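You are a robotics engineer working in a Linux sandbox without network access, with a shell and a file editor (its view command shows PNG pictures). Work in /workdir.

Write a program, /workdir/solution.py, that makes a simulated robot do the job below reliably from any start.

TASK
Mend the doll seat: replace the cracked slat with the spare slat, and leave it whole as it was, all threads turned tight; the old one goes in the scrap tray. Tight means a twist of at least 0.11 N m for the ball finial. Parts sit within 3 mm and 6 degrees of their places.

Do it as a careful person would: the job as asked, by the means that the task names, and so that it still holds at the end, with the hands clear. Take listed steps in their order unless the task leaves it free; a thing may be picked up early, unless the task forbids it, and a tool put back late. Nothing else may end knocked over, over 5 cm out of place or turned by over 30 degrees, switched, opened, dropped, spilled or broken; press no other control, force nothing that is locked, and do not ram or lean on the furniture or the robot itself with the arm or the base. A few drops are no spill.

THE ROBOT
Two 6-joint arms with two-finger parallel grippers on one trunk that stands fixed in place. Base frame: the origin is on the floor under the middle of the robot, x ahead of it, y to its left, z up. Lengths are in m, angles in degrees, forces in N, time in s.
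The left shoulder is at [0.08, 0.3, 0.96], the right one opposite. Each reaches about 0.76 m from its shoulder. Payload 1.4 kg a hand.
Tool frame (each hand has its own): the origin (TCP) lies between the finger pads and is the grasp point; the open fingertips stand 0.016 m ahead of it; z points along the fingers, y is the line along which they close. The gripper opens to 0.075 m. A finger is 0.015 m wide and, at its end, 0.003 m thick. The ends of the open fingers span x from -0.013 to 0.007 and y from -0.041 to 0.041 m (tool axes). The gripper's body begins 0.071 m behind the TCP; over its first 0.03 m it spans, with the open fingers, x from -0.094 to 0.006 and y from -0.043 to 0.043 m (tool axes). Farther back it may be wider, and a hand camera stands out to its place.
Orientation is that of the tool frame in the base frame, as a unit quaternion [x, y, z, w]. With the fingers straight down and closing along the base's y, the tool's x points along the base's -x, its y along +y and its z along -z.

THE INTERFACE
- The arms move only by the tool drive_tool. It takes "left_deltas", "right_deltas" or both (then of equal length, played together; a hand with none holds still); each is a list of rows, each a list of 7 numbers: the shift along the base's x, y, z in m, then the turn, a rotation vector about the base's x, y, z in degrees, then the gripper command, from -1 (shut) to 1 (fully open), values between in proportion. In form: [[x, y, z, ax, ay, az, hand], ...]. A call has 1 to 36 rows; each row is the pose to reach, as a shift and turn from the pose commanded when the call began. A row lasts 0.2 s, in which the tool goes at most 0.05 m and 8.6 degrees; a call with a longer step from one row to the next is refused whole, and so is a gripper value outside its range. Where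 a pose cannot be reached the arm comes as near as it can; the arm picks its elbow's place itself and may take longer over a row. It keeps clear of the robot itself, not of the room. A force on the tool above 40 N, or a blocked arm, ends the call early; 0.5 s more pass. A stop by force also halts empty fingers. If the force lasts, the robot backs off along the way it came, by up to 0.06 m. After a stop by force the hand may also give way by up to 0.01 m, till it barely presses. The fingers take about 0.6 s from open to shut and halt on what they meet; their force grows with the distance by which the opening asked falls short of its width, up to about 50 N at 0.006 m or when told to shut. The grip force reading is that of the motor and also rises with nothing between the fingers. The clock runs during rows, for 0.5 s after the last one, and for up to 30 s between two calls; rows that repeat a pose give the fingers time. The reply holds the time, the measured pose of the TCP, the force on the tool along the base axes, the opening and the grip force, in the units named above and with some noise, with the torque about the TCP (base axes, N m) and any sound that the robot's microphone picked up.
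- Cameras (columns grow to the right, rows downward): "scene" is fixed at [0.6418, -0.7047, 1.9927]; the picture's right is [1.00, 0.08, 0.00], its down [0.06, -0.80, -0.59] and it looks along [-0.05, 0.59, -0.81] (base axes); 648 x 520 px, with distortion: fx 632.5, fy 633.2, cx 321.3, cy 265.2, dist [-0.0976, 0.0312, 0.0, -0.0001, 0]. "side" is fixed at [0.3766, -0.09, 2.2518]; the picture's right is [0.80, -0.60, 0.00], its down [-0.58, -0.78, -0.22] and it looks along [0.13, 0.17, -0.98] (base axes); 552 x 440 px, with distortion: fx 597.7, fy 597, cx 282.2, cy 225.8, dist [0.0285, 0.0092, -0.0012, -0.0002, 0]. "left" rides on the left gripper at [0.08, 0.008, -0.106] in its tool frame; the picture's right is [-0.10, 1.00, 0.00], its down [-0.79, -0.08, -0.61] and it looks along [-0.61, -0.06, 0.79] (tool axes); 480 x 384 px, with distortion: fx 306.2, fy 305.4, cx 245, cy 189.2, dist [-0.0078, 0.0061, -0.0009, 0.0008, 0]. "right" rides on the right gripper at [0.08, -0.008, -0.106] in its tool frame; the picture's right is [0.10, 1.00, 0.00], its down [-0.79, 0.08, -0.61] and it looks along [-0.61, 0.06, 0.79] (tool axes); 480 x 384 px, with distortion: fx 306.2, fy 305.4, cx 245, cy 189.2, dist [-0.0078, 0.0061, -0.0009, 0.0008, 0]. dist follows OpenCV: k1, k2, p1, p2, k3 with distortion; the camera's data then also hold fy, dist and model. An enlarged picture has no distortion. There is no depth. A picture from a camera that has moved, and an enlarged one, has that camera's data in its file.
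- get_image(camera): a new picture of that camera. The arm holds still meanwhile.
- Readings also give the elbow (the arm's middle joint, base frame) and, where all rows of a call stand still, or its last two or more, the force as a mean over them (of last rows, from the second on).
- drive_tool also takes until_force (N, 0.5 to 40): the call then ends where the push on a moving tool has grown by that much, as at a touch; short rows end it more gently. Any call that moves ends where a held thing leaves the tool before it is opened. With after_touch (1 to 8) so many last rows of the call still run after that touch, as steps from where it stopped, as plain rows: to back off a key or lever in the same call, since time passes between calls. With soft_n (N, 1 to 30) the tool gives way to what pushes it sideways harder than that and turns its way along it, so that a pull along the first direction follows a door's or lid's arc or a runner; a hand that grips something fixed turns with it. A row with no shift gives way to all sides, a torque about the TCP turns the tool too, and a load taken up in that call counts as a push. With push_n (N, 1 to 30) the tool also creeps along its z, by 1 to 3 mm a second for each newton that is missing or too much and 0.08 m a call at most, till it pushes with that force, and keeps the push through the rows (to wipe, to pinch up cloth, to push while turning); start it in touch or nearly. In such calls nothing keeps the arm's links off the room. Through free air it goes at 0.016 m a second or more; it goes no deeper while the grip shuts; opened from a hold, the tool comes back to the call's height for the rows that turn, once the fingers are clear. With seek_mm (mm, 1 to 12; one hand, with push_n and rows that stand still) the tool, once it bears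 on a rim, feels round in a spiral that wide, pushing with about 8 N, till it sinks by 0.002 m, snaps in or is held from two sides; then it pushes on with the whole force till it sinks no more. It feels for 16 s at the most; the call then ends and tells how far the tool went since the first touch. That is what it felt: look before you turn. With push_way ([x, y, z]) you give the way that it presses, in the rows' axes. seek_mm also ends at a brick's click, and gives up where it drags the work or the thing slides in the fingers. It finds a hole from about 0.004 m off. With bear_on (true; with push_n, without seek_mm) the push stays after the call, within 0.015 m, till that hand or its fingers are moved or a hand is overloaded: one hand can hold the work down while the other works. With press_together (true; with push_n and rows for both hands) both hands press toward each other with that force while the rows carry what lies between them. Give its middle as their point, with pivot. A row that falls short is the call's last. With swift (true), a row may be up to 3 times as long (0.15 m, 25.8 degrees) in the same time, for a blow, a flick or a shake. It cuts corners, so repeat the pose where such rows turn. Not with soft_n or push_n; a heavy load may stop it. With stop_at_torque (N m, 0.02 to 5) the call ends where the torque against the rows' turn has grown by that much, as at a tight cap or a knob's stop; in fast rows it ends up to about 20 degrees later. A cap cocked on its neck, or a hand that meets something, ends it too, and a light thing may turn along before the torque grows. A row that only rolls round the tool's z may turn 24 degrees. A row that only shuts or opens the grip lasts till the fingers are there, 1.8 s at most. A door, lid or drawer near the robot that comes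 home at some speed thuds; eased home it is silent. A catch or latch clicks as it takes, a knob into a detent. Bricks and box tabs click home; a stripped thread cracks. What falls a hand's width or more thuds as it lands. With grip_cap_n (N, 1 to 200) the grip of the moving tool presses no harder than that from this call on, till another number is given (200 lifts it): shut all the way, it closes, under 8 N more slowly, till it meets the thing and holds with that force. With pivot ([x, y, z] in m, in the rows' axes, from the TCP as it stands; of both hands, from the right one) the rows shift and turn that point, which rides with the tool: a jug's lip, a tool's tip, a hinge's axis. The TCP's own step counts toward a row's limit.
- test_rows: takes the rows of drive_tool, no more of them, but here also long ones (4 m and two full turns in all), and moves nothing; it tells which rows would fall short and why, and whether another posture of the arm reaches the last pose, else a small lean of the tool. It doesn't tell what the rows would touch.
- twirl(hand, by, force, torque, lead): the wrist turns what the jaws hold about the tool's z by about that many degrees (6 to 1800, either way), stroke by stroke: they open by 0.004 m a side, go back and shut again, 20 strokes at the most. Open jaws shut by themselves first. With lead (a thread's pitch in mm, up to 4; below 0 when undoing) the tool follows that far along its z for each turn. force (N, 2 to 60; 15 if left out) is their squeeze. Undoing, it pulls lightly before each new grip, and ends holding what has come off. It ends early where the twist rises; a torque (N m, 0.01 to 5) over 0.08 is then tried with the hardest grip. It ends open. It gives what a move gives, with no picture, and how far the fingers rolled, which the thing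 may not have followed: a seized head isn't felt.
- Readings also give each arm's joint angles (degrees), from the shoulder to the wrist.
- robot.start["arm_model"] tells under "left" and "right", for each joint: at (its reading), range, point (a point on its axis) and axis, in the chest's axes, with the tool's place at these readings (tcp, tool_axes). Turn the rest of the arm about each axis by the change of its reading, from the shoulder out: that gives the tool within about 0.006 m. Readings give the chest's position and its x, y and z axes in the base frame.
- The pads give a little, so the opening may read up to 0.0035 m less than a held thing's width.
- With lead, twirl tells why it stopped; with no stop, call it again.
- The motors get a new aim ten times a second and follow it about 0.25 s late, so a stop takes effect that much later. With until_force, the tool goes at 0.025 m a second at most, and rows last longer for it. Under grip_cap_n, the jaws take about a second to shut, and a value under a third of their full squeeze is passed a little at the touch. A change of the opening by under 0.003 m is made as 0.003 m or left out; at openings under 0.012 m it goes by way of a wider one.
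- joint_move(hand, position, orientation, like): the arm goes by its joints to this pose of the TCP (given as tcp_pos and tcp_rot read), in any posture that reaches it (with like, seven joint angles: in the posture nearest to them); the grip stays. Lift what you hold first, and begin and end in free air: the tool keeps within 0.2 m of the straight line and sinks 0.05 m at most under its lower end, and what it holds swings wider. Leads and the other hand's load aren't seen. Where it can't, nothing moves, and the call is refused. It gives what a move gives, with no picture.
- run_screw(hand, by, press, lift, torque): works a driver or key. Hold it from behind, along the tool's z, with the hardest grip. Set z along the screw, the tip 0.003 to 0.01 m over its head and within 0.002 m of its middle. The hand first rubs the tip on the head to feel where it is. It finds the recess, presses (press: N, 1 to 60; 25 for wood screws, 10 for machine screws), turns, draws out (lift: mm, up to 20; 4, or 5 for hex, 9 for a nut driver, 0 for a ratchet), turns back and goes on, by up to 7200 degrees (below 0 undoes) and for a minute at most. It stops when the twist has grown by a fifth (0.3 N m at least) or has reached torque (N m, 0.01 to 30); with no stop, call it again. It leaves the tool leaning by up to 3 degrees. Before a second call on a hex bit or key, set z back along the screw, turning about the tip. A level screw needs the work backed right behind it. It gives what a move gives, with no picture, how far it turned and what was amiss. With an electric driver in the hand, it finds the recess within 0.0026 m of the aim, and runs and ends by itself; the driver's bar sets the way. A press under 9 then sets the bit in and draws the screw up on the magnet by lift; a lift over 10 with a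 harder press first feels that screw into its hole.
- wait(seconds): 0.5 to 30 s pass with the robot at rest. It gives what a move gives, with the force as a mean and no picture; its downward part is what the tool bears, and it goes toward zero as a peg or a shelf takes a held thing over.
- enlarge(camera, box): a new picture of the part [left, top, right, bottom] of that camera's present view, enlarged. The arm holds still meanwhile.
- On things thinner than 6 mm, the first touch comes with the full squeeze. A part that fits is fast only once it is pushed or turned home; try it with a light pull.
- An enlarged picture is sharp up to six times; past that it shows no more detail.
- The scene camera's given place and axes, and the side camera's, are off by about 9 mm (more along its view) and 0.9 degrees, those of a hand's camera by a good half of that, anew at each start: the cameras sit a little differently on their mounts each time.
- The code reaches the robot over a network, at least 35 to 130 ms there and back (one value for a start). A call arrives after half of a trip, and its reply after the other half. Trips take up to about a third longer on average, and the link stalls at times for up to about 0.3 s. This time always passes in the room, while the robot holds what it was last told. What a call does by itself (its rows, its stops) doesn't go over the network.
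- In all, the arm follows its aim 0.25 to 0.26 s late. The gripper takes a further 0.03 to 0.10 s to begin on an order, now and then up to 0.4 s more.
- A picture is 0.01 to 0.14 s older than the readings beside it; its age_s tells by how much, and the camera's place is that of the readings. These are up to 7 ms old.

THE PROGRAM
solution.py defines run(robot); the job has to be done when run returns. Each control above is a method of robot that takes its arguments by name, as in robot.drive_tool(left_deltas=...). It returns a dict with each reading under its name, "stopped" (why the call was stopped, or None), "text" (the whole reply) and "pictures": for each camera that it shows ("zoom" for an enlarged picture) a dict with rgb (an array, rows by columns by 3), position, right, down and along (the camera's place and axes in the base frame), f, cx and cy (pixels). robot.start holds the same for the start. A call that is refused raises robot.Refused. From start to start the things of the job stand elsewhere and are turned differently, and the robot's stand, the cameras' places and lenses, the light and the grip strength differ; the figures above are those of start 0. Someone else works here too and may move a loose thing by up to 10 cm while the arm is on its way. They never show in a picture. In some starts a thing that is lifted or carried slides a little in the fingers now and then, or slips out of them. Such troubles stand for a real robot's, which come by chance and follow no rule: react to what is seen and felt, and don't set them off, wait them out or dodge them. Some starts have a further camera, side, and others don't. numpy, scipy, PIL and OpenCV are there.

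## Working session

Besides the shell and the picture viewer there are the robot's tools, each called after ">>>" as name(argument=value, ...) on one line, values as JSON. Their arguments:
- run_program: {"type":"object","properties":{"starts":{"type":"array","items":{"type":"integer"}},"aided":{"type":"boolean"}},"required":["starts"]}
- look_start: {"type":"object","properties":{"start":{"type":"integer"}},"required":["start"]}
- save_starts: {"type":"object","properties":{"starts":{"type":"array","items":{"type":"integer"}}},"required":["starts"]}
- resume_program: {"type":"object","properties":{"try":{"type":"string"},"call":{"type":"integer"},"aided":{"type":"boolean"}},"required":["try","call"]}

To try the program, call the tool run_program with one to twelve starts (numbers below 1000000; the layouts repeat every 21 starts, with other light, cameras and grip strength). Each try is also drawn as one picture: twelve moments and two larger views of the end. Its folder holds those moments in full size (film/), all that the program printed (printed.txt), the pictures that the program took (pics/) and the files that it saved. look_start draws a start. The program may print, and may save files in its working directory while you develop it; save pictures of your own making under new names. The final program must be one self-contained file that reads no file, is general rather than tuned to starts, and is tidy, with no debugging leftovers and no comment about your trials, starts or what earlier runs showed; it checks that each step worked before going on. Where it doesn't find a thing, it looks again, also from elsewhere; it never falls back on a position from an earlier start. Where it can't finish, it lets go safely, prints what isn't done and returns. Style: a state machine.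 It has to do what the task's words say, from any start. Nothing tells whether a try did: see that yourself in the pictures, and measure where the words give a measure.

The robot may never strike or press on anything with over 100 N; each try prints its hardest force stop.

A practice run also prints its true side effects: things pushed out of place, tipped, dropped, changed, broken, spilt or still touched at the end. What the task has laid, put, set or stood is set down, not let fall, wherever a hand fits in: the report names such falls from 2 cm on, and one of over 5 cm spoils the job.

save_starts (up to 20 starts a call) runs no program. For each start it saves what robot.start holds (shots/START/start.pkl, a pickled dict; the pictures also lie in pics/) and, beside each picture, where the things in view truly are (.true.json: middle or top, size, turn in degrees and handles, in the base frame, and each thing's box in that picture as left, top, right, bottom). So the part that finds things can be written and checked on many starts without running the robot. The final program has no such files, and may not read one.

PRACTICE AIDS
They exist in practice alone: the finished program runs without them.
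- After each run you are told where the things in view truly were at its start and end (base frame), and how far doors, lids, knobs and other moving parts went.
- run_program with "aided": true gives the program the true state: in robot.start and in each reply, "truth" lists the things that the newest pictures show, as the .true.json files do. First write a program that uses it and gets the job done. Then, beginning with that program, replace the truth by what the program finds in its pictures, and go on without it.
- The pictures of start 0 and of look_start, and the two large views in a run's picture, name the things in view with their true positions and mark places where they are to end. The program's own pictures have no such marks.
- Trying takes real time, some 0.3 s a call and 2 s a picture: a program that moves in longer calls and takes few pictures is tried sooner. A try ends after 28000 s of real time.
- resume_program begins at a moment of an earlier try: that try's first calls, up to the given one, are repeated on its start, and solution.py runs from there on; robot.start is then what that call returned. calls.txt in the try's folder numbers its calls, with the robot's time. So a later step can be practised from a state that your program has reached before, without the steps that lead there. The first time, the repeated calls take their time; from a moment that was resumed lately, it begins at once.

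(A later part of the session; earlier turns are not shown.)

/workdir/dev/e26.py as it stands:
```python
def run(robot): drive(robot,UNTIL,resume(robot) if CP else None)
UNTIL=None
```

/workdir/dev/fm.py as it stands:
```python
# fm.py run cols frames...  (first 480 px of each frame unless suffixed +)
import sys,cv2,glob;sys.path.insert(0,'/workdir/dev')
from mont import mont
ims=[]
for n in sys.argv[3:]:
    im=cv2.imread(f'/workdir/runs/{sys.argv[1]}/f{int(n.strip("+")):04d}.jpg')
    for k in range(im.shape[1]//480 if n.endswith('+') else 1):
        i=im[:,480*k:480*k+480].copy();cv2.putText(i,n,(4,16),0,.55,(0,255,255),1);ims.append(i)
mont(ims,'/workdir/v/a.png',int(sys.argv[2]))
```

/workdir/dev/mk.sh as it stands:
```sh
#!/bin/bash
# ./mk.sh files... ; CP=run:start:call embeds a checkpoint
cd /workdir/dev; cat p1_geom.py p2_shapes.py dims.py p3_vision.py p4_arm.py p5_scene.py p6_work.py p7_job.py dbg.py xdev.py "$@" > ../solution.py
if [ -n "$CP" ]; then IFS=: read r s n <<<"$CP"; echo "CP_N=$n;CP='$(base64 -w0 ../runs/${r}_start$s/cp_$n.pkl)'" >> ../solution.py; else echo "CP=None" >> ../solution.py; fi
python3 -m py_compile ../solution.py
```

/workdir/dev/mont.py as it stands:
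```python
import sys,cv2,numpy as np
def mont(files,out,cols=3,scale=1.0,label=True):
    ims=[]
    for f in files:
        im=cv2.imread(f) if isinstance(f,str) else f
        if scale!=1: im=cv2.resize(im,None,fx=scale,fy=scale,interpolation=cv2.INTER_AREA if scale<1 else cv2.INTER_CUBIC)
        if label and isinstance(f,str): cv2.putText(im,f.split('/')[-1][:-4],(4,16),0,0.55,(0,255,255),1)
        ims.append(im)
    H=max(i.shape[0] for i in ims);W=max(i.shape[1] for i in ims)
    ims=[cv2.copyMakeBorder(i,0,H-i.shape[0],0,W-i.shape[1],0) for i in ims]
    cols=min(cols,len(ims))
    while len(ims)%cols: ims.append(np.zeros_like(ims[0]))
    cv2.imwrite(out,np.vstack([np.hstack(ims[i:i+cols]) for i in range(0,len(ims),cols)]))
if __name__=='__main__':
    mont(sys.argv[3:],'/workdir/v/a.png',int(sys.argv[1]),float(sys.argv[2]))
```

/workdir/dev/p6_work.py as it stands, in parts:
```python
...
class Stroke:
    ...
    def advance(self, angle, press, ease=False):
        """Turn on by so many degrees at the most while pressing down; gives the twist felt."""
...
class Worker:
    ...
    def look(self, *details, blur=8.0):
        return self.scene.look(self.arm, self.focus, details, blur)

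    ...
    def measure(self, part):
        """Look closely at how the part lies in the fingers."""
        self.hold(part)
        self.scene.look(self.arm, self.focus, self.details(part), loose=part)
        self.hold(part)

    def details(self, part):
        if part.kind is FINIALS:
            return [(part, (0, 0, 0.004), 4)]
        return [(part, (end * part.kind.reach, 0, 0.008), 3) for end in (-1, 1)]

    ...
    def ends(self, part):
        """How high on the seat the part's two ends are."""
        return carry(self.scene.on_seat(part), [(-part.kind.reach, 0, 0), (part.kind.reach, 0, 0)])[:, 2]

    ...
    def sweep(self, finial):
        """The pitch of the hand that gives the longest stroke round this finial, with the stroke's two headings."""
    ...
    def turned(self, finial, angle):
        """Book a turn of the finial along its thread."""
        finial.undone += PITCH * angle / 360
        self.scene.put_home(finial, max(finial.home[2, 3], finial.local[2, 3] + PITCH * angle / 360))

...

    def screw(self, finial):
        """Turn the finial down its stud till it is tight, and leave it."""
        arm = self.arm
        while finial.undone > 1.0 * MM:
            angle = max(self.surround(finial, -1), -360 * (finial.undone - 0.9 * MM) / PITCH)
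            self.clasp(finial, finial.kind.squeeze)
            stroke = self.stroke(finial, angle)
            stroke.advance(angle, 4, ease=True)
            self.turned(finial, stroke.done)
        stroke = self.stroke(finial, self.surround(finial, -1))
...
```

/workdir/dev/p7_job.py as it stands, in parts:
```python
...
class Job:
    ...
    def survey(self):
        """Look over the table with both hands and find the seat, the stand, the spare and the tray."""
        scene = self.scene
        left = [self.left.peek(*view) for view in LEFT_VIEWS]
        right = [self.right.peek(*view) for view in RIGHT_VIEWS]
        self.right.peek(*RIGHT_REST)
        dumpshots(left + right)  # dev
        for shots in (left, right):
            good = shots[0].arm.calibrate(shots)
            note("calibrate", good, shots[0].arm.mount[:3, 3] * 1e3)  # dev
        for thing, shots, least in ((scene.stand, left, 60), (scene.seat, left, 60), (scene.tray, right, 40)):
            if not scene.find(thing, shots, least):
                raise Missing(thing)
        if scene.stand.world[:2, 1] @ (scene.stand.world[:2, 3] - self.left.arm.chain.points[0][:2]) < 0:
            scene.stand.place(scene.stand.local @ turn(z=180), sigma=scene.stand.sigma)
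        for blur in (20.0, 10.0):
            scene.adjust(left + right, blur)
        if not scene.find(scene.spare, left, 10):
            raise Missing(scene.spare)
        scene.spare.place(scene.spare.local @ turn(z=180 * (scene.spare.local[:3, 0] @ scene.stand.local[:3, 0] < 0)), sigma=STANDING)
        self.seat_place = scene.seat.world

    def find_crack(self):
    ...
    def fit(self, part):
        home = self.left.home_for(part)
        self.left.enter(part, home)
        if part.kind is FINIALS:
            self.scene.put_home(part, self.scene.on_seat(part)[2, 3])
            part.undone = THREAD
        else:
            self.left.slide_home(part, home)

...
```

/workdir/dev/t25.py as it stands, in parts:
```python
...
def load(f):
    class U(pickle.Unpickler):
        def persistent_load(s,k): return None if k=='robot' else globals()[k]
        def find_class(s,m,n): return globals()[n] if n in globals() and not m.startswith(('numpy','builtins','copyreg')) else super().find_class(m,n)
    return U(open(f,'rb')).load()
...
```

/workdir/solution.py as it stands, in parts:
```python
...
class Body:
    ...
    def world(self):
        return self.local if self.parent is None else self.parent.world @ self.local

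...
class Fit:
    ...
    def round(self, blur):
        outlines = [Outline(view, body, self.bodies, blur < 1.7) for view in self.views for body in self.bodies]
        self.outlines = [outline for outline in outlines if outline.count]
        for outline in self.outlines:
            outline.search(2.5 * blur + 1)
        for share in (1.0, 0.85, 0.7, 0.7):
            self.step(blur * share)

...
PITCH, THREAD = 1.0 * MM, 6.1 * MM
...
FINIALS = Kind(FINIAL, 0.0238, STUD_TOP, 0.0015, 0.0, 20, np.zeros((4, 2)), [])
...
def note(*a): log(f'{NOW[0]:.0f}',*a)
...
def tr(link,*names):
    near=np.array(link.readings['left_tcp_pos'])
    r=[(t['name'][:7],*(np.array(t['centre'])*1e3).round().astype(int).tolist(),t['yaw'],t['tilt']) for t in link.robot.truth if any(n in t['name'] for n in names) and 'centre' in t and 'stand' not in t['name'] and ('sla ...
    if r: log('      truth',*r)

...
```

```bash
cd /workdir/runs; ls 034_start8 | head -80; head -c 6000 034_start8/log.txt; echo; tail -n 40 033_start8/log.txt | cut -c1-220
```

```text
calls.txt
cp_833.pkl
cp_908.pkl
f0836.jpg
f0838.jpg
f0840.jpg
f0842.jpg
f0845.jpg
f0848.jpg
f0856.jpg
f0859.jpg
f0867.jpg
f0875.jpg
f0883.jpg
f0886.jpg
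f0894.jpg
f0901.jpg
f0905.jpg
f0908.jpg
f0911.jpg
f0913.jpg
f0918.jpg
f0920.jpg
film
film.png
log.txt
pics
printed.txt
solution.py
## cp 833 fit second finial t=1226.8
      look#836 [-0.3 -0.3  0.5 -1.7  0.7 -1.7] seat [377. 120.] 1 seat:5/29 stand:52/53 tray:23/24 toprai:48/62 firstf:14/14 second:21/21 spares:0/6
      look#838 [-0.  -0.1  1.  -1.8  1.9 -1.1] seat [380. 121.] -1 seat:1/29 stand:48/49 toprai:44/62 firstf:15/15 second:20/21 spares:0/9
1236 swivel [ 2.86 -0.44 -0.91 -1.22 12.51  0.36]
      look#840 [-0.1  0.5  1.3 -1.9  2.8 -1.3] seat [380. 113.] 4 seat:5/64 stand:52/53 toprai:117/187 firstf:15/16 second:52/93 spares:0/5
1236 align [ 5.91 -8.88 12.14  7.61 -6.67  2.88]
      look#842 [-0.7  0.9  1.4 -1.9  2.9 -1.6] seat [384. 110.] 6 seat:5/24 stand:30/31 middle:0/14 topsla:0/13 toprai:63/68 firstf:10/12 second:17/19 spares:2/2
1242 align [-0.35 -0.23  1.97 -0.47  0.17  1.46]
1245 swivel [ -3.02   0.11   0.44  -0.21 -11.39  -0.02]
      look#845 [-0.8  1.2  1.6 -1.7  3.2 -1. ] seat [386. 106.] 7 seat:6/41 stand:33/34 middle:0/17 topsla:0/15 toprai:144/165 firstf:13/13 second:93/109 spares:2/2
1245 align [ -1.3   -0.74  -2.49 -10.     4.47  -0.67]
      look#848 [ 0.2  1.4  2.2 -1.   3.2  0.3] seat [390. 105.] 4 seat:7/36 stand:46/53 middle:0/3 topsla:0/2 toprai:138/152 firstf:16/16 second:102/109 spares:0/9
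1249 align [-0.7  -1.23  0.4  -0.54 -1.67 -4.44]
      look#856 [ 0.3  1.7  2.5 -0.7  3.   0.5] seat [393. 103.] 3 seat:8/33 stand:44/54 middle:0/5 topsla:0/6 toprai:134/148 firstf:14/15 second:101/109 spares:0/10
1257 align [-0.82  0.04  0.37 -0.57 -2.64 -4.96]
      look#859 [ 0.7  2.6  2.4 -0.1  2.7 -0.1] seat [394. 101.] 2 seat:3/32 stand:48/53 tray:0/3 middle:0/2 topsla:0/2 toprai:148/159 firstf:16/16 second:99/110 spares:0/10
1260 align [-0.27 -0.89  3.04 -0.63 -1.58 -0.65]
      look#867 [ 0.9  2.7  2.4 -0.1  2.8 -0.2] seat [394. 100.] 1 seat:5/35 stand:47/55 tray:0/7 middle:0/2 topsla:0/3 toprai:149/159 firstf:16/16 second:101/109 spares:0/8
1268 align [ 0.52 -0.15 -0.24 -0.57 -1.6  -0.8 ]
      look#875 [ 1.   2.8  2.5 -0.   3.  -0.3] seat [394.  99.] 1 seat:6/35 stand:44/55 tray:0/11 middle:0/2 topsla:0/2 toprai:144/155 firstf:18/18 second:102/111 spares:0/10
1277 align [-0.4   0.58 -0.23 -0.7  -1.56 -0.75]
      look#883 [ 1.1  2.9  2.5  0.1  3.6 -0.1] seat [394.  95.] 1 seat:3/36 stand:43/55 tray:0/12 middle:0/3 topsla:0/3 toprai:148/156 firstf:17/17 second:100/108 spares:0/10
1285 align [ 0.17  0.4  -1.22 -1.68 -1.51 -0.62]
      look#886 [ 1.   3.3  2.4  0.4  3.9 -0.2] seat [395.  91.] 1 seat:3/37 stand:49/60 tray:0/20 toprai:159/167 firstf:16/16 second:98/109 spares:0/7
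1288 align [ 0.79 -1.65  0.52 -0.54 -0.59 -0.19]
      look#894 [1.1 3.6 2.5 0.6 4.1 0.1] seat [396.  88.] 1 seat:3/34 stand:49/60 tray:0/27 toprai:152/160 firstf:18/18 second:100/111 spares:0/9
1296 align [ 0.78 -0.7   0.8  -0.63 -1.19 -0.57]
      look#901 [1.  3.7 2.5 0.7 4.3 0.1] seat [396.  85.] 0 seat:2/33 stand:47/59 tray:0/27 toprai:147/156 firstf:18/18 second:100/111 spares:0/10
1303 align [-0.   -0.67  0.46 -0.67 -1.08 -0.92]
      look#905 [1.1 3.8 2.5 0.8 4.4 0.2] seat [397.  83.] 0 seat:2/32 stand:46/59 tray:0/27 toprai:144/151 firstf:15/15 second:101/111 spares:1/9
1307 align [-0.12 -0.03  0.61 -0.76 -1.31 -0.96]
      truth ('doll se', 371, 47, 815, -5.0, 0) ('ball fi', 364, 331, 744, 74.0, 0) ('ball fi', 444, 115, 959, 36.0, 9)
1311 swivel [ 0.01  0.01  0.02 -0.09  0.14  0.01]
      look#908 [1.1 3.7 2.6 1.  4.4 0.2] seat [397.  82.] 0 seat:1/37 stand:38/52 tray:0/33 middle:0/1 topsla:0/1 toprai:124/132 firstf:15/15 second:109/110 spares:3/10
1311 sunk [-1.07  1.06 -6.26  1.25  2.79  1.62] [-6.22 -6.22]
      truth ('doll se', 371, 47, 815, -5.0, 0) ('ball fi', 364, 331, 744, 74.0, 0) ('ball fi', 444, 115, 950, 36.0, 8)
## cp 908 screw second finial t=1310.7
1317 lagerr [-0.27  1.42 -1.42  1.06 -1.43 -1.  ] 0 170
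      look#911 [-0.2  3.2  2.   0.5  5.2  0.7] seat [402.  86.] 2 seat:4/29 stand:43/49 tray:19/47 toprai:54/60 firstf:18/18 second:36/36 spares:6/17
1317 align [-2.26 -0.36 -3.33 -0.66  1.89 -2.01]
      look#913 [-0.2  3.2  2.1  0.6  5.   0.5] seat [403.  86.] 2 seat:1/31 stand:46/50 tray:51/58 toprai:58/64 firstf:17/17 second:37/38 spares:8/19
1319 align [ 0.78  0.47 -0.27  0.35 -0.1   0.36]
1319 height 185.65 6.1
      truth ('doll se', 371, 47, 815, -5.0, 0) ('ball fi', 364, 331, 744, 74.0, 0) ('ball fi', 443, 116, 949, 36.0, 13)
   REPLY 916 heard thud
1337 lagerr [-0.4  -1.76  0.75 -1.14 -0.44  1.32] 0 170
      look#918 [-0.8  3.4  2.2  0.5  3.8 -0.2] seat [404.  92.] 1 seat:2/32 stand:47/51 tray:55/59 toprai:57/60 firstf:17/17 second:1/35 spares:9/22
1337 align [ 2.23 -1.83  6.48  1.59 -1.02  0.63]
      look#920 [-0.5  3.2  2.2  0.5  3.3 -0.3] seat [403.  95.] 1 seat:3/32 stand:47/51 tray:49/55 toprai:60/60 firstf:17/17 second:1/35 spares:8/19
1340 align [-0.42  0.84  2.86  0.55  0.06  0.13]
1340 height 185.48 5.63
      truth ('doll se', 371, 47, 815, -5.0, 0) ('ball fi', 364, 331, 744, 74.0, 0) ('ball fi', 435, 226, 732, 103.0, 74)
EXC Traceback (most recent call last):
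  File "solution.py", line 1907, in drive
    checkpoint(j,tag);st[0](*st[1:])
                      ~~~~~^^^^^^^^^
  File "solution.py", line 1640, in screw
    self.clasp(finial, finial.kind.squeeze)
    ~~~~~~~~~~^^^^^^^^^^^^^^^^^^^^^^^^^^^^^
  File "solution.py", line 1360, in clasp
    raise Trouble(f"the {part.name} is not between the fingers")
<run_path>.Trouble: the second finial is not between the fingers


1161 align [1.53 0.91 0.03 0.09 0.02 0.21]
      look#771 [-1.  -1.3  0.3 -2.  -0.1 -2. ] seat [377. 109.] -4 seat:53/53 tray:87/91 toprai:61/62
1165 align [-0.24  0.39 -0.27 -0.07  0.41  0.02]
1167 swivel [-0.    0.03  0.05 -0.17  0.07  0.05]
      look#775 [-0.9 -1.3  0.4 -1.9  0.1 -2. ] seat [377. 109.] -4 seat:55/55 tray:96/105 toprai:268/271
1167 align [-0.29  0.78  0.06  0.12 -0.17  0.15]
      look#781 [-1.  -1.3  0.4 -1.7 -0.  -2. ] seat [377. 109.] -4 seat:55/55 tray:87/89 toprai:270/273
1173 align [ 1.76 -0.81 -2.34 -0.12 -0.44  0.18]
      look#790 [-1.  -1.3  0.5 -1.7  0.2 -2. ] seat [377. 109.] -4 seat:55/55 tray:90/95 toprai:268/270
1180 align [ 0.34 -0.15 -0.69 -0.35  0.06 -0.07]
      look#794 [-1.1 -1.3  0.5 -1.6  0.2 -2. ] seat [377. 109.] -4 seat:54/54 tray:77/81 toprai:265/271
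1182 align [ 0.17 -0.15 -0.95 -0.31  0.1  -0.04]
      truth ('doll se', 369, 48, 815, -5.0, 0) ('top rai', 374, 108, 928, -5.0, 0)
1185 swivel [ 0.12  0.04 -0.08 -0.16  0.06  0.04]
      look#798 [-1.  -1.3  0.4 -1.8  0.4 -1.8] seat [377. 109.] -4 seat:58/58 tray:108/120 toprai:256/257
1185 sunk [-2.04 -0.48 -8.63  1.33  2.52  0.43] [ -5.36 -11.88]
      truth ('doll se', 369, 48, 815, -5.0, 0) ('top rai', 374, 108, 916, -5.0, 3)
1185 home [-2.09 -0.52 14.38  1.15  2.6   0.45]
      truth ('doll se', 369, 48, 815, -5.0, 0) ('top rai', 374, 108, 916, -5.0, 3)
      look#800 [-0.7 -1.   0.5 -1.7 -0.3 -1.6] seat [377. 109.] -4 seat:77/79 tray:70/76 toprai:59/59
1189 home [ 2.49  0.43  1.18 -0.57  0.52 -0.56]
      truth ('doll se', 369, 48, 815, -5.0, 0) ('top rai', 375, 107, 903, -5.0, 1)
      look#802 [-0.7 -1.1  0.5 -1.7 -0.1 -1.7] seat [377. 109.] -4 seat:77/80 tray:78/86 toprai:58/58
1191 home [ 2.85  0.44  0.45 -0.13 -0.26  0.32]
      truth ('doll se', 369, 48, 815, -5.0, 0) ('top rai', 375, 108, 903, -5.0, 1)
      look#806 [-0.6 -1.2  0.4 -1.8  0.2 -1.8] seat [377. 109.] -4 seat:62/62 tray:63/63 toprai:100/100
## cp 806 fetch second finial t=1195.3
      look#811 [-0.5 -0.9  0.4 -1.6  0.2 -1.7] seat [377. 109.] -4 stand:79/109 firstf:17/17 second:12/12
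      look#813 [-0.5 -0.8  0.5 -1.4 -0.1 -1.8] seat [377. 109.] -4 stand:142/143 firstf:22/23 second:31/31
1206 align [ 3.04  1.44 -1.28  0.14 -0.95  0.47]
      look#820 [-0.5 -0.8  0.5 -1.3 -0.2 -1.7] seat [377. 109.] -4 stand:142/144 firstf:18/19 second:28/28
1213 align [ 0.12  0.04 -1.19 -0.29 -0.28  0.42]
      look#822 [-0.6 -0.8  0.6 -1.3 -0.4 -1.6] seat [377. 109.] -4 stand:138/139 firstf:16/17 second:35/35
1215 align [ 0.13  1.08  0.56  0.3   0.02 -0.46]
      look#829 [-0.6 -0.8  0.6 -1.3 -0.6 -1.5] seat [377. 109.] -4 stand:141/141 firstf:15/17 second:36/36
1222 align [-0.26  0.78  0.6   0.14  0.12  0.12]
      look#831 [-0.7 -0.7  0.6 -1.3 -0.8 -1.5] seat [377. 109.] -4 stand:141/143 firstf:25/27 second:23/23
      look#833 [-0.6 -1.   0.5 -1.4 -0.3 -1.6] seat [377. 109.] -4 stand:136/139 firstf:27/30 second:21/21
## cp 833 end t=1226.8
{'drive_tool': [174, 324.3], 'joint_move': [8, 6.8], 'get_image': [83, 52.3], 'enlarge': [62, 60.7], 'test_rows': [4, 1.8]}
```

```bash
cd /workdir/dev; python3 fm.py 034_start8 3 836 838 840+ 908+
```

```text
(no output)
```

View /workdir/v/a.png

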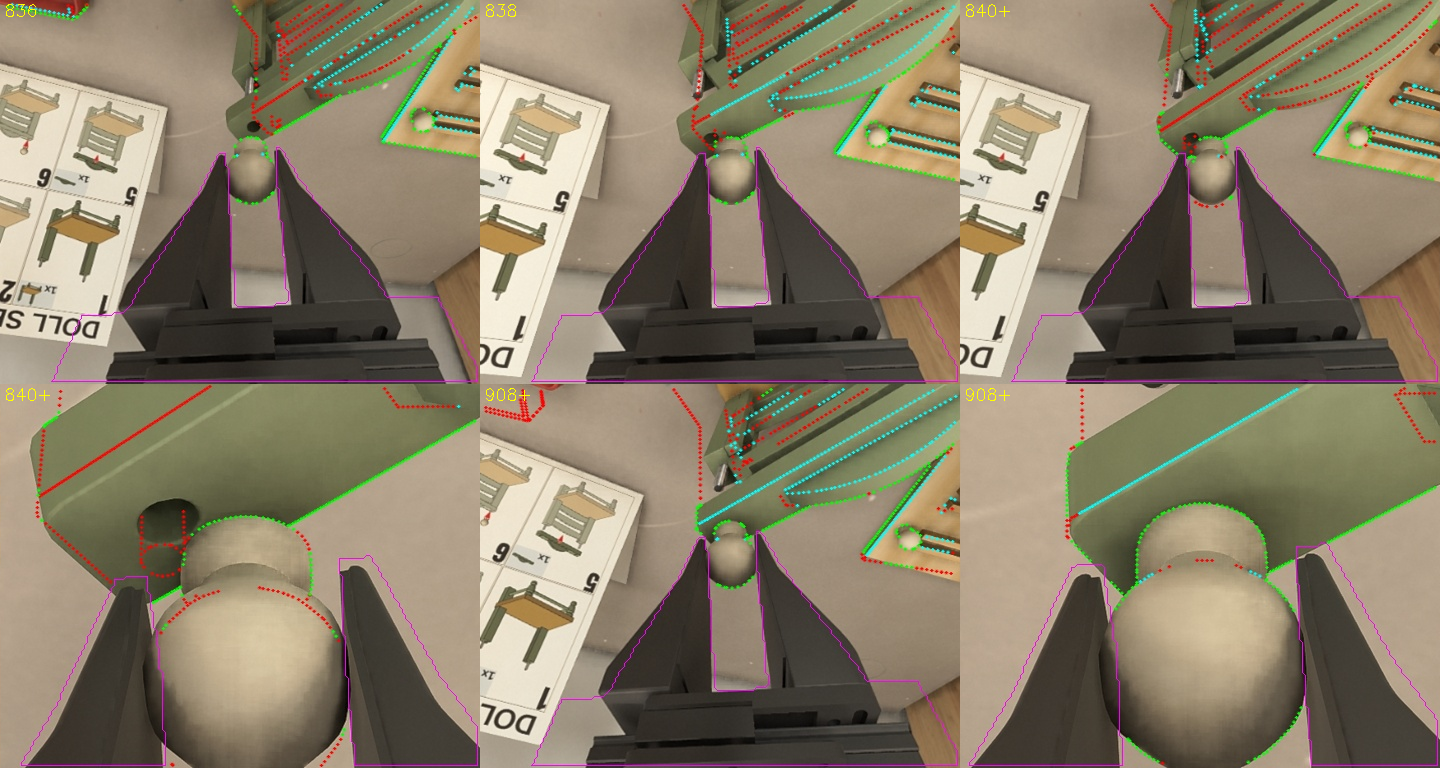

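```bash
cd /workdir/dev; python3 - <<'E'
import re
def sub(f,a,b):
    s=open(f).read(); assert s.count(a)==1,(f,a,s.count(a)); open(f,'w').write(s.replace(a,b))
sub('p6_work.py',"self.scene.look(self.arm, self.focus, self.details(part), loose=part)","self.scene.look(self.arm, self.focus, self.details(part), loose=None if part.kind is FINIALS else part)")
sub('p7_job.py',"""            part.undone = THREAD
""","""            part.undone = THREAD
            self.left.start_thread(part)
""")
sub('p6_work.py','''    def screw(self, finial):
''','''    def start_thread(self, finial):
        """Give the finial its first turn before the fingers leave it."""
        _, *ends = self.sweep(finial)
        stroke = self.stroke(finial, ends[0] - ends[1])
        stroke.advance(ends[1] - ends[0], 4, ease=True)
        self.turned(finial, stroke.done)
        self.look(*self.details(finial))
        note("started", stroke.done, round(finial.local[2, 3] * 1e3, 2)); tr(self.arm.link, "finial", "frame")  # dev

    def screw(self, finial):
''')
sub('p7_job.py',"""        self.seat_place = scene.seat.world
""","""        scene.finials.sort(key=lambda finial: np.linalg.norm(finial.world[:3, 3] - self.left.arm.chain.points[0]))
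        self.seat_place = scene.seat.world
""")
E
./mk.sh e26.py; grep -n "^def run" ../solution.py
```

```text
1939:def run(robot): drive(robot,UNTIL,resume(robot) if CP else None)
```

>>> run_program(starts=[0,2,3,5,8,11,14,17], aided=true)

```text
start 0: the program ran to its end; ended at 1452 s after 1073 calls; force stops 0; side effects: dc finial1 is still touched; picture: runs/035_start0/film.png
truly, at the start (base frame, m): doll seat frame middle [0.509, 0.222, 0.815], turned 30.0 degrees; spare slat middle [0.203, 0.344, 0.746], turned -63.0 degrees; back slat middle [0.479, 0.273, 0.835], turned 30.0 degrees; back slat middle [0.479, 0.273, 0.869], turned 30.0 degrees; top rail middle [0.479, 0.273, 0.903], turned 30.0 degrees; ball finial middle [0.417, 0.237, 0.916], turned 30.0 degrees; ball finial middle [0.542, 0.309, 0.916], turned 30.0 degrees; cracked slat middle [0.479, 0.273, 0.801], turned 30.0 degrees; scrap top [0.683, -0.094, 0.724], turned -41.0 degrees; slat stand middle [0.23, 0.358, 0.73], turned -63.0 degrees; scrap tray middle [0.683, -0.094, 0.737], turned -41.0 degrees
truly, at the end (base frame, m): doll seat frame middle [0.514, 0.238, 0.815], turned 35.0 degrees; spare slat middle [0.48, 0.286, 0.801], turned 35.0 degrees; back slat middle [0.48, 0.286, 0.835], turned 35.0 degrees; back slat middle [0.48, 0.286, 0.869], turned 35.0 degrees; top rail middle [0.48, 0.286, 0.903], turned 35.0 degrees; ball finial middle [0.291, 0.288, 0.744], turned 109.0 degrees; ball finial middle [0.539, 0.328, 0.93], turned 43.0 degrees; cracked slat middle [0.696, -0.112, 0.728], turned -61.0 degrees; scrap top [0.683, -0.094, 0.724], turned -41.0 degrees; slat stand middle [0.231, 0.358, 0.73], turned -63.0 degrees; doll seat leaflet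 middle [0.828, 0.071, 0.853], turned -41.0 degrees
EXC Trouble('the second finial does not go in')

start 2: the program ran to its end; ended at 290 s after 117 calls; force stops 1, the hardest at 40 N; side effects: dc crest is still touched; dc finial0 is still touched; picture: runs/035_start2/film.png
truly, at the start (base frame, m): doll seat frame middle [0.501, 0.189, 0.815], turned -7.0 degrees; spare slat middle [0.256, 0.422, 0.746], turned -53.0 degrees; back slat middle [0.508, 0.248, 0.835], turned -7.0 degrees; back slat middle [0.508, 0.248, 0.869], turned -7.0 degrees; top rail middle [0.508, 0.248, 0.903], turned -7.0 degrees; ball finial middle [0.437, 0.257, 0.916], turned -7.0 degrees; ball finial middle [0.579, 0.239, 0.916], turned -7.0 degrees; cracked slat middle [0.508, 0.248, 0.801], turned -7.0 degrees; scrap top [0.688, -0.031, 0.724], turned -38.0 degrees; slat stand middle [0.28, 0.44, 0.73], turned -53.0 degrees; scrap tray middle [0.688, -0.031, 0.737], turned -38.0 degrees
truly, at the end (base frame, m): doll seat frame middle [0.438, 0.35, 0.825], turned -11.0 degrees; spare slat middle [0.256, 0.422, 0.746], turned -53.0 degrees; back slat middle [0.452, 0.407, 0.847], turned -11.0 degrees; back slat middle [0.456, 0.405, 0.881], turned -11.0 degrees; top rail middle [0.459, 0.404, 0.914], turned -11.0 degrees; ball finial middle [0.391, 0.416, 0.942], turned -132.0 degrees; ball finial middle [0.531, 0.39, 0.918], turned -11.0 degrees; cracked slat middle [0.448, 0.409, 0.813], turned -11.0 degrees; scrap top [0.688, -0.031, 0.724], turned -38.0 degrees; slat stand middle [0.28, 0.44, 0.73], turned -53.0 degrees
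EXC Trouble('the left arm was stopped: stopped in row 6 (left hand): the force on the tool passed its limit at 40 N (the readings are from after the stop); the commanded pose is now the measured one')

start 3: the program ran to its end; ended at 287 s after 117 calls; force stops 0; side effects: dc finial0 is still touched; picture: runs/035_start3/film.png
truly, at the start (base frame, m): doll seat frame middle [0.446, 0.089, 0.815], turned -19.0 degrees; spare slat middle [0.291, 0.289, 0.746], turned -40.0 degrees; back slat middle [0.465, 0.145, 0.835], turned -19.0 degrees; back slat middle [0.465, 0.145, 0.869], turned -19.0 degrees; top rail middle [0.465, 0.145, 0.903], turned -19.0 degrees; ball finial middle [0.396, 0.168, 0.916], turned -19.0 degrees; ball finial middle [0.533, 0.122, 0.916], turned -19.0 degrees; cracked slat middle [0.465, 0.145, 0.801], turned -19.0 degrees; scrap top [0.737, -0.176, 0.724], turned -66.0 degrees; slat stand middle [0.311, 0.312, 0.73], turned -40.0 degrees; scrap tray middle [0.737, -0.176, 0.737], turned -66.0 degrees
truly, at the end (base frame, m): doll seat frame middle [0.447, 0.261, 0.837], turned -19.0 degrees; spare slat middle [0.291, 0.289, 0.746], turned -40.0 degrees; back slat middle [0.473, 0.314, 0.857], turned -19.0 degrees; back slat middle [0.485, 0.31, 0.888], turned -19.0 degrees; top rail middle [0.497, 0.305, 0.919], turned -19.0 degrees; ball finial middle [0.441, 0.324, 0.964], turned 124.0 degrees; ball finial middle [0.565, 0.281, 0.905], turned -19.0 degrees; cracked slat middle [0.462, 0.319, 0.825], turned -19.0 degrees; scrap top [0.737, -0.176, 0.724], turned -66.0 degrees; slat stand middle [0.311, 0.312, 0.73], turned -40.0 degrees
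EXC Missing('the slat stand is not where it was')

start 5: the program ran to its end; ended at 942 s after 545 calls; force stops 0; side effects: none; picture: runs/035_start5/film.png
truly, at the start (base frame, m): doll seat frame middle [0.385, 0.087, 0.815], turned -16.0 degrees; spare slat middle [0.209, 0.315, 0.746], turned -54.0 degrees; back slat middle [0.401, 0.144, 0.835], turned -16.0 degrees; back slat middle [0.401, 0.144, 0.869], turned -16.0 degrees; top rail middle [0.401, 0.144, 0.903], turned -16.0 degrees; ball finial middle [0.332, 0.164, 0.916], turned -16.0 degrees; ball finial middle [0.471, 0.124, 0.916], turned -16.0 degrees; cracked slat middle [0.401, 0.144, 0.801], turned -16.0 degrees; scrap top [0.601, -0.091, 0.724], turned -34.0 degrees; slat stand middle [0.233, 0.332, 0.73], turned -54.0 degrees; scrap tray middle [0.601, -0.091, 0.737], turned -34.0 degrees
truly, at the end (base frame, m): doll seat frame middle [0.387, 0.09, 0.815], turned -17.0 degrees; spare slat middle [0.33, 0.404, 0.746], turned -54.0 degrees; back slat middle [0.388, 0.393, 0.737], turned -56.0 degrees; back slat middle [0.416, 0.418, 0.737], turned -54.0 degrees; top rail middle [0.455, 0.443, 0.736], turned -55.0 degrees; ball finial middle [0.358, 0.31, 0.744], turned 72.0 degrees; ball finial middle [0.31, 0.271, 0.744], turned 46.0 degrees; cracked slat middle [0.614, -0.102, 0.741], turned -71.0 degrees; scrap top [0.601, -0.091, 0.724], turned -34.0 degrees; slat stand middle [0.234, 0.333, 0.73], turned -54.0 degrees; scrap tray middle [0.601, -0.091, 0.737], turned -34.0 degrees
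EXC Trouble('the spare slat is out of reach')

start 8: the program ran to its end; ended at 805 s after 428 calls; force stops 0; side effects: dc cracked is still touched; picture: runs/035_start8/film.png
truly, at the start (base frame, m): doll seat frame middle [0.371, 0.044, 0.815], turned -8.0 degrees; spare slat middle [0.217, 0.318, 0.746], turned -47.0 degrees; back slat middle [0.379, 0.103, 0.835], turned -8.0 degrees; back slat middle [0.379, 0.103, 0.869], turned -8.0 degrees; top rail middle [0.379, 0.103, 0.903], turned -8.0 degrees; ball finial middle [0.308, 0.113, 0.916], turned -8.0 degrees; ball finial middle [0.451, 0.092, 0.916], turned -8.0 degrees; cracked slat middle [0.379, 0.103, 0.801], turned -8.0 degrees; scrap top [0.601, -0.12, 0.724], turned -50.0 degrees; slat stand middle [0.239, 0.339, 0.73], turned -47.0 degrees; scrap tray middle [0.601, -0.12, 0.737], turned -50.0 degrees
truly, at the end (base frame, m): doll seat frame middle [0.366, 0.048, 0.815], turned -6.0 degrees; spare slat middle [0.217, 0.318, 0.746], turned -47.0 degrees; back slat middle [0.379, 0.416, 0.737], turned -47.0 degrees; top rail middle [0.452, 0.471, 0.736], turned -49.0 degrees; ball finial middle [0.369, 0.332, 0.744], turned 76.0 degrees; ball finial middle [0.316, 0.287, 0.744], turned 60.0 degrees; cracked slat middle [0.405, 0.017, 1.128], turned -3.0 degrees; scrap top [0.601, -0.12, 0.724], turned -50.0 degrees
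EXC Missing('the lowest slat is not where it was')

start 11: the program ran to its end; ended at 657 s after 348 calls; force stops 0; side effects: dc finial1 is still touched; picture: runs/035_start11/film.png
truly, at the start (base frame, m): doll seat frame middle [0.436, 0.141, 0.815], turned -60.0 degrees; spare slat middle [0.209, 0.38, 0.746], turned -54.0 degrees; back slat middle [0.487, 0.171, 0.835], turned -60.0 degrees; back slat middle [0.487, 0.171, 0.869], turned -60.0 degrees; top rail middle [0.487, 0.171, 0.903], turned -60.0 degrees; ball finial middle [0.451, 0.233, 0.916], turned -60.0 degrees; ball finial middle [0.524, 0.109, 0.916], turned -60.0 degrees; cracked slat middle [0.487, 0.171, 0.801], turned -60.0 degrees; scrap top [0.664, -0.035, 0.724], turned -7.0 degrees; slat stand middle [0.233, 0.398, 0.73], turned -54.0 degrees; scrap tray middle [0.664, -0.035, 0.737], turned -7.0 degrees
truly, at the end (base frame, m): doll seat frame middle [0.43, 0.126, 0.815], turned -55.0 degrees; back slat middle [0.478, 0.16, 0.835], turned -55.0 degrees; back slat middle [0.479, 0.16, 0.869], turned -55.0 degrees; top rail middle [0.478, 0.16, 0.903], turned -55.0 degrees; ball finial middle [0.358, 0.375, 0.744], turned 8.0 degrees; ball finial middle [0.52, 0.1, 0.928], turned 32.0 degrees; cracked slat middle [0.479, 0.16, 0.801], turned -55.0 degrees; scrap top [0.664, -0.035, 0.724], turned -7.0 degrees; scrap tray middle [0.664, -0.035, 0.737], turned -7.0 degrees; doll seat leaflet middle [0.857, 0.144, 0.853], turned -50.0 degrees
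EXC Trouble('the left arm cannot reach [0.24 0.53 0.78]')

start 14: the program ran to its end; ended at 919 s after 567 calls; force stops 0; side effects: dc cracked is still touched; picture: runs/035_start14/film.png
truly, at the start (base frame, m): doll seat frame middle [0.436, 0.119, 0.815], turned -87.0 degrees; spare slat middle [0.27, 0.366, 0.746], turned -61.0 degrees; back slat middle [0.495, 0.122, 0.835], turned -87.0 degrees; back slat middle [0.495, 0.122, 0.869], turned -87.0 degrees; top rail middle [0.495, 0.122, 0.903], turned -87.0 degrees; ball finial middle [0.492, 0.194, 0.916], turned -87.0 degrees; ball finial middle [0.498, 0.05, 0.916], turned -87.0 degrees; cracked slat middle [0.495, 0.122, 0.801], turned -87.0 degrees; scrap top [0.691, -0.104, 0.724], turned -23.0 degrees; slat stand middle [0.296, 0.381, 0.73], turned -61.0 degrees; scrap tray middle [0.691, -0.104, 0.737], turned -23.0 degrees
truly, at the end (base frame, m): doll seat frame middle [0.42, 0.105, 0.815], turned -77.0 degrees; spare slat middle [0.27, 0.366, 0.746], turned -61.0 degrees; back slat middle [0.459, 0.424, 0.737], turned -61.0 degrees; back slat middle [0.491, 0.441, 0.737], turned -61.0 degrees; top rail middle [0.536, 0.462, 0.736], turned -62.0 degrees; ball finial middle [0.295, 0.481, 0.744], turned 77.0 degrees; cracked slat middle [0.364, 0.007, 1.112], turned -2.0 degrees; scrap top [0.691, -0.104, 0.724], turned -23.0 degrees
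EXC Trouble('the right arm cannot reach [ 0.42 -0.05  1.25]')

start 17: the program ran to its end; ended at 709 s after 402 calls; force stops 0; side effects: none; picture: runs/035_start17/film.png
truly, at the start (base frame, m): doll seat frame middle [0.468, 0.306, 0.815], turned -86.0 degrees; spare slat middle [0.21, 0.453, 0.746], turned -46.0 degrees; back slat middle [0.527, 0.311, 0.835], turned -86.0 degrees; back slat middle [0.527, 0.311, 0.869], turned -86.0 degrees; top rail middle [0.527, 0.311, 0.903], turned -86.0 degrees; ball finial middle [0.521, 0.382, 0.916], turned -86.0 degrees; ball finial middle [0.532, 0.239, 0.916], turned -86.0 degrees; cracked slat middle [0.527, 0.311, 0.801], turned -86.0 degrees; scrap top [0.654, 0.015, 0.724], turned -67.0 degrees; slat stand middle [0.231, 0.474, 0.73], turned -46.0 degrees; scrap tray middle [0.654, 0.015, 0.737], turned -67.0 degrees
truly, at the end (base frame, m): doll seat frame middle [0.443, 0.309, 0.815], turned -73.0 degrees; spare slat middle [0.21, 0.453, 0.746], turned -46.0 degrees; back slat middle [0.5, 0.326, 0.835], turned -73.0 degrees; back slat middle [0.5, 0.325, 0.869], turned -73.0 degrees; top rail middle [0.627, 0.36, 0.731], turned -18.0 degrees; ball finial middle [0.358, 0.469, 0.744], turned 156.0 degrees; ball finial middle [0.31, 0.423, 0.744], turned 21.0 degrees; cracked slat middle [0.5, 0.326, 0.801], turned -73.0 degrees; scrap top [0.654, 0.015, 0.724], turned -67.0 degrees; slat stand middle [0.231, 0.474, 0.73], turned -46.0 degrees
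EXC Trouble('the left arm was stopped: stopped in row 6 (left hand): the held thing left the tool; the commanded pose is now the measured one')
```

```bash
cd /workdir/runs; grep "^## cp" 035_start0/log.txt | tr '\n' ';'; echo; awk '/## cp .* fit second/{f=1} f' 035_start0/log.txt | grep -v "look#" | cut -c1-170 | head -90
```

```text
## cp 0 survey  t=0.0;## cp 33 find_crack  t=46.3;## cp 38 draw_near  t=71.6;## cp 38 remove first finial t=71.6;## cp 126 park first finial t=300.3;## cp 142 remove second finial t=317.0;## cp 277 park second finial t=596.5;## cp 293 remove top rail t=616.6;## cp 312 park top rail t=640.3;## cp 329 remove top slat t=660.7;## cp 350 park top slat t=689.0;## cp 367 remove middle slat t=710.4;## cp 383 park middle slat t=734.9;## cp 401 remove lowest slat t=758.5;## cp 426 hand_over lowest slat t=792.5;## cp 451 scrap lowest slat t=827.2;## cp 469 fetch spare slat t=858.1;## cp 498 park spare slat t=892.8;## cp 516 fetch spare slat t=920.1;## cp 550 fit spare slat t=955.4;## cp 609 fetch middle slat t=1011.8;## cp 645 fit middle slat t=1052.0;## cp 697 fetch top slat t=1104.3;## cp 714 fit top slat t=1126.9;## cp 777 fetch top rail t=1186.0;## cp 799 fit top rail t=1212.3;## cp 849 fetch second finial t=1258.4;## cp 871 fit second finial t=1284.3;
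## cp 871 fit second finial t=1284.3
1296 align [ 0.91  1.42 -6.32  1.16 -1.69 -0.09]
1298 align [-1.33 -3.09  4.86 -0.04 -0.28 -0.26]
1299 align [ 1.25 -1.9   4.16 -0.07 -0.32 -0.42]
1300 align [-0.36 -1.73 -3.38  0.3   0.03  0.  ]
1307 align [ 0.42  0.05 -1.36  0.64 -0.43  0.04]
1309 align [ 1.13  0.92 -0.97  0.28 -0.61 -0.65]
1315 align [ 0.72  0.23 -1.79  0.9  -1.19 -1.51]
1322 align [-0.12  0.02  0.31  0.78 -1.22 -1.71]
      truth ('doll se', 514, 238, 815, 35.0, 0) ('ball fi', 291, 288, 744, 109.0, 0) ('ball fi', 540, 328, 926, 46.0, 2)
1324 sunk [ 0.43  0.14  1.54 -1.09  1.49  1.85] [1.54 1.54]
      truth ('doll se', 514, 238, 815, 35.0, 0) ('ball fi', 291, 288, 744, 109.0, 0) ('ball fi', 540, 328, 925, 46.0, 2)
1328 align [ 0.69 -3.22  0.72  0.28  0.04 -0.34]
1334 align [ 0.03 -2.55  2.    1.32  0.76 -0.12]
1340 align [-0.29  0.1   2.74  2.    0.6  -0.09]
1342 align [-0.56  0.04 -0.57  0.46  0.47 -0.02]
1343 align [ 2.49  2.07 -6.05  0.3   0.1  -0.77]
1345 align [-1.74  0.25 -0.88 -0.67 -0.4   0.  ]
1348 align [-0.09 -0.62  1.25 -1.22 -0.88  0.05]
1354 align [ 0.49  0.3   0.02 -0.34 -1.19  0.01]
1360 align [ 0.08  0.29 -0.62 -0.54 -1.19  0.03]
      truth ('doll se', 514, 238, 815, 35.0, 0) ('ball fi', 291, 288, 744, 109.0, 0) ('ball fi', 540, 328, 927, 43.0, 4)
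1362 sunk [0.31 0.34 1.64 0.98 0.96 0.17] [1.64 1.64]
      truth ('doll se', 514, 238, 815, 35.0, 0) ('ball fi', 291, 288, 744, 109.0, 0) ('ball fi', 539, 328, 925, 43.0, 4)
1366 align [-0.28  2.58  2.15  0.45 -0.61  0.2 ]
1372 align [-0.66 -2.55 -2.69  0.04  0.82  0.59]
1379 align [-0.86 -0.16  0.9   0.91  0.15  0.5 ]
1380 align [ 3.55  3.63 -4.59  0.38 -0.85 -0.79]
1382 align [ 0.54 -0.57 -0.5  -0.73 -0.47  0.53]
1388 align [ 0.28 -0.13 -1.44 -0.52 -0.17  0.42]
1395 align [-1.1   0.03 -0.31 -0.62  0.09  0.32]
1401 align [ 0.25  0.08 -0.73 -0.64 -0.28  0.27]
      truth ('doll se', 514, 238, 815, 35.0, 0) ('ball fi', 291, 288, 744, 109.0, 0) ('ball fi', 539, 328, 927, 42.0, 4)
1404 sunk [ 0.01  0.2   1.63  0.68  0.49 -0.25] [1.63 1.63]
      truth ('doll se', 514, 238, 815, 35.0, 0) ('ball fi', 291, 288, 744, 109.0, 0) ('ball fi', 539, 328, 925, 42.0, 4)
1407 align [-1.31  2.59  0.68  0.41 -0.01 -0.03]
1414 align [-0.07 -2.48  1.51 -0.02  0.42  0.2 ]
1417 align [-0.19 -0.23  1.72  0.51  0.57  0.35]
1418 align [ 1.75  1.96 -6.9   0.55  0.14 -0.89]
1420 align [-0.32  1.19  2.92 -0.29 -1.18  0.81]
1427 align [ 0.28  0.67 -0.11 -0.89 -0.43  0.8 ]
1433 align [-0.44 -0.19 -0.8  -0.98 -0.24  0.77]
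1440 align [-0.2  -0.31 -1.11 -0.84 -0.39  0.76]
1446 align [ 0.05  0.21  0.28 -0.88 -0.53  0.72]
      truth ('doll se', 514, 238, 815, 35.0, 0) ('ball fi', 291, 288, 744, 109.0, 0) ('ball fi', 540, 328, 926, 42.0, 4)
1448 sunk [ 0.22  0.06  1.62  0.86  0.67 -0.93] [1.62 1.62]
      truth ('doll se', 514, 238, 815, 35.0, 0) ('ball fi', 291, 288, 744, 109.0, 0) ('ball fi', 539, 328, 925, 42.0, 4)
EXC Traceback (most recent call last):
  File "solution.py", line 1918, in drive
    checkpoint(j,tag);st[0](*st[1:])
                      ~~~~~^^^^^^^^^
  File "solution.py", line 1798, in fit
    self.left.enter(part, home)
    ~~~~~~~~~~~~~~~^^^^^^^^^^^^
  File "solution.py", line 1530, in enter
    raise Trouble(f"the {part.name} does not go in")
<run_path>.Trouble: the second finial does not go in
```

```bash
cd /workdir/runs; awk '/## cp .* fit second/{f=1} f' 035_start0/log.txt | grep -B2 "sunk" | grep look | cut -c1-200;  awk '/## cp .* fit second/{f=1} f' 035_start0/log.txt | grep "look#" | head -5 | cut -c1-200; awk '/## cp 38 remove/{f=1} /## cp 142/{f=0} f' 035_start0/log.txt | grep -A1 -E "^[0-9]+ (height|lift|out)" | grep -v "^--" | cut -c1-150 | tail -14
```

```text
      look#913 [-0.1 -0.1 -0.3  2.4  2.6  1. ] seat [465. 275.] 36 seat:26/39 middle:2/2 topsla:3/3 toprai:262/267 second:105/118
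      look#962 [-0.3 -0.2 -0.2  2.5  2.4  0.8] seat [465. 274.] 35 seat:30/40 middle:1/1 topsla:2/2 toprai:286/287 second:99/113
      look#1013 [-0.2 -0.6 -0.   2.7  2.4  0.9] seat [465. 274.] 35 seat:30/41 toprai:298/303 second:97/112
      look#1069 [-0.  -0.6  0.2  2.5  2.5  1.1] seat [465. 275.] 36 seat:30/41 toprai:306/309 second:90/109
      look#874 [ 0.2 -0.2 -0.4  2.   2.3  1.2] seat [465. 274.] 35 seat:11/13 toprai:54/55 second:23/24
      look#876 [-0.  -0.1 -0.5  2.1  1.9  1. ] seat [465. 274.] 35 seat:21/24 toprai:75/76 second:25/25
      look#878 [ 0.  -0.1 -0.4  2.2  2.2  1. ] seat [466. 274.] 36 seat:30/55 toprai:169/180 second:100/115
      look#880 [ 0.1 -0.1 -0.3  2.   2.3  1. ] seat [465. 274.] 35 seat:23/24 topsla:1/1 toprai:88/88 second:25/25
      look#882 [ 0.1 -0.2 -0.3  2.   2.3  1. ] seat [465. 274.] 35 seat:22/24 middle:1/1 topsla:2/2 toprai:83/83 second:23/24
214 height 184.19 3.78
      truth ('doll se', 510, 220, 815, 32.0, 0) ('ball fi', 417, 232, 920, -60.0, 0) ('ball fi', 539, 308, 916, 32.0, 0)
230 height 184.74 4.25
      truth ('doll se', 510, 220, 815, 32.0, 0) ('ball fi', 417, 232, 920, 108.0, 0) ('ball fi', 539, 309, 916, 32.0, 0)
246 height 185.19 4.72
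      truth ('doll se', 510, 220, 815, 32.0, 0) ('ball fi', 417, 231, 921, -84.0, 0) ('ball fi', 539, 308, 916, 33.0, 0)
262 height 185.78 5.19
      truth ('doll se', 509, 220, 815, 33.0, 0) ('ball fi', 417, 230, 921, 84.0, 0) ('ball fi', 537, 309, 916, 33.0, 0)
272 lift [ 0.38 -0.27  6.99  0.21 -0.16  0.1 ]
      truth ('doll se', 508, 220, 816, 34.0, 1) ('ball fi', 417, 230, 924, -109.0, 1) ('ball fi', 537, 309, 916, 34.0, 1)
290 height 186.12 5.67
      truth ('doll se', 507, 220, 815, 33.0, 0) ('ball fi', 414, 230, 921, -110.0, 0) ('ball fi', 535, 308, 916, 33.0, 0)
300 lift [ 0.82 -1.01 12.98 -0.19 -0.2   0.27]
      truth ('doll se', 506, 220, 815, 34.0, 0) ('ball fi', 415, 229, 928, 59.0, 0) ('ball fi', 534, 309, 916, 34.0, 0)
```

```bash
cd /workdir/dev; python3 fm.py 035_start0 3 878+ 913+ 1069+; python3 -c "
import json;d=json.load(open('/workdir/shots/0/pics/000_scene.true.json')) if 0 else None
import glob;f=glob.glob('/workdir/shots/*/pics/*scene.true.json')[0];d=json.load(open(f));print([t for t in (d if isinstance(d,list) else d['things']) if 'finial' in t['name']])"
```

```text
[{'name': 'ball finial', 'centre': [0.396, 0.168, 0.916], 'size': [0.024, 0.023, 0.031], 'yaw': -19.0, 'tilt': 0, 'foot_top_z': [0.9, 0.931], 'box': [211, 177, 223, 192]}, {'name': 'ball finial', 'centre': [0.533, 0.122, 0.916], 'size': [0.024, 0.023, 0.031], 'yaw': -19.0, 'tilt': 0, 'foot_top_z': [0.9, 0.931], 'box': [275, 192, 287, 208]}]
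```

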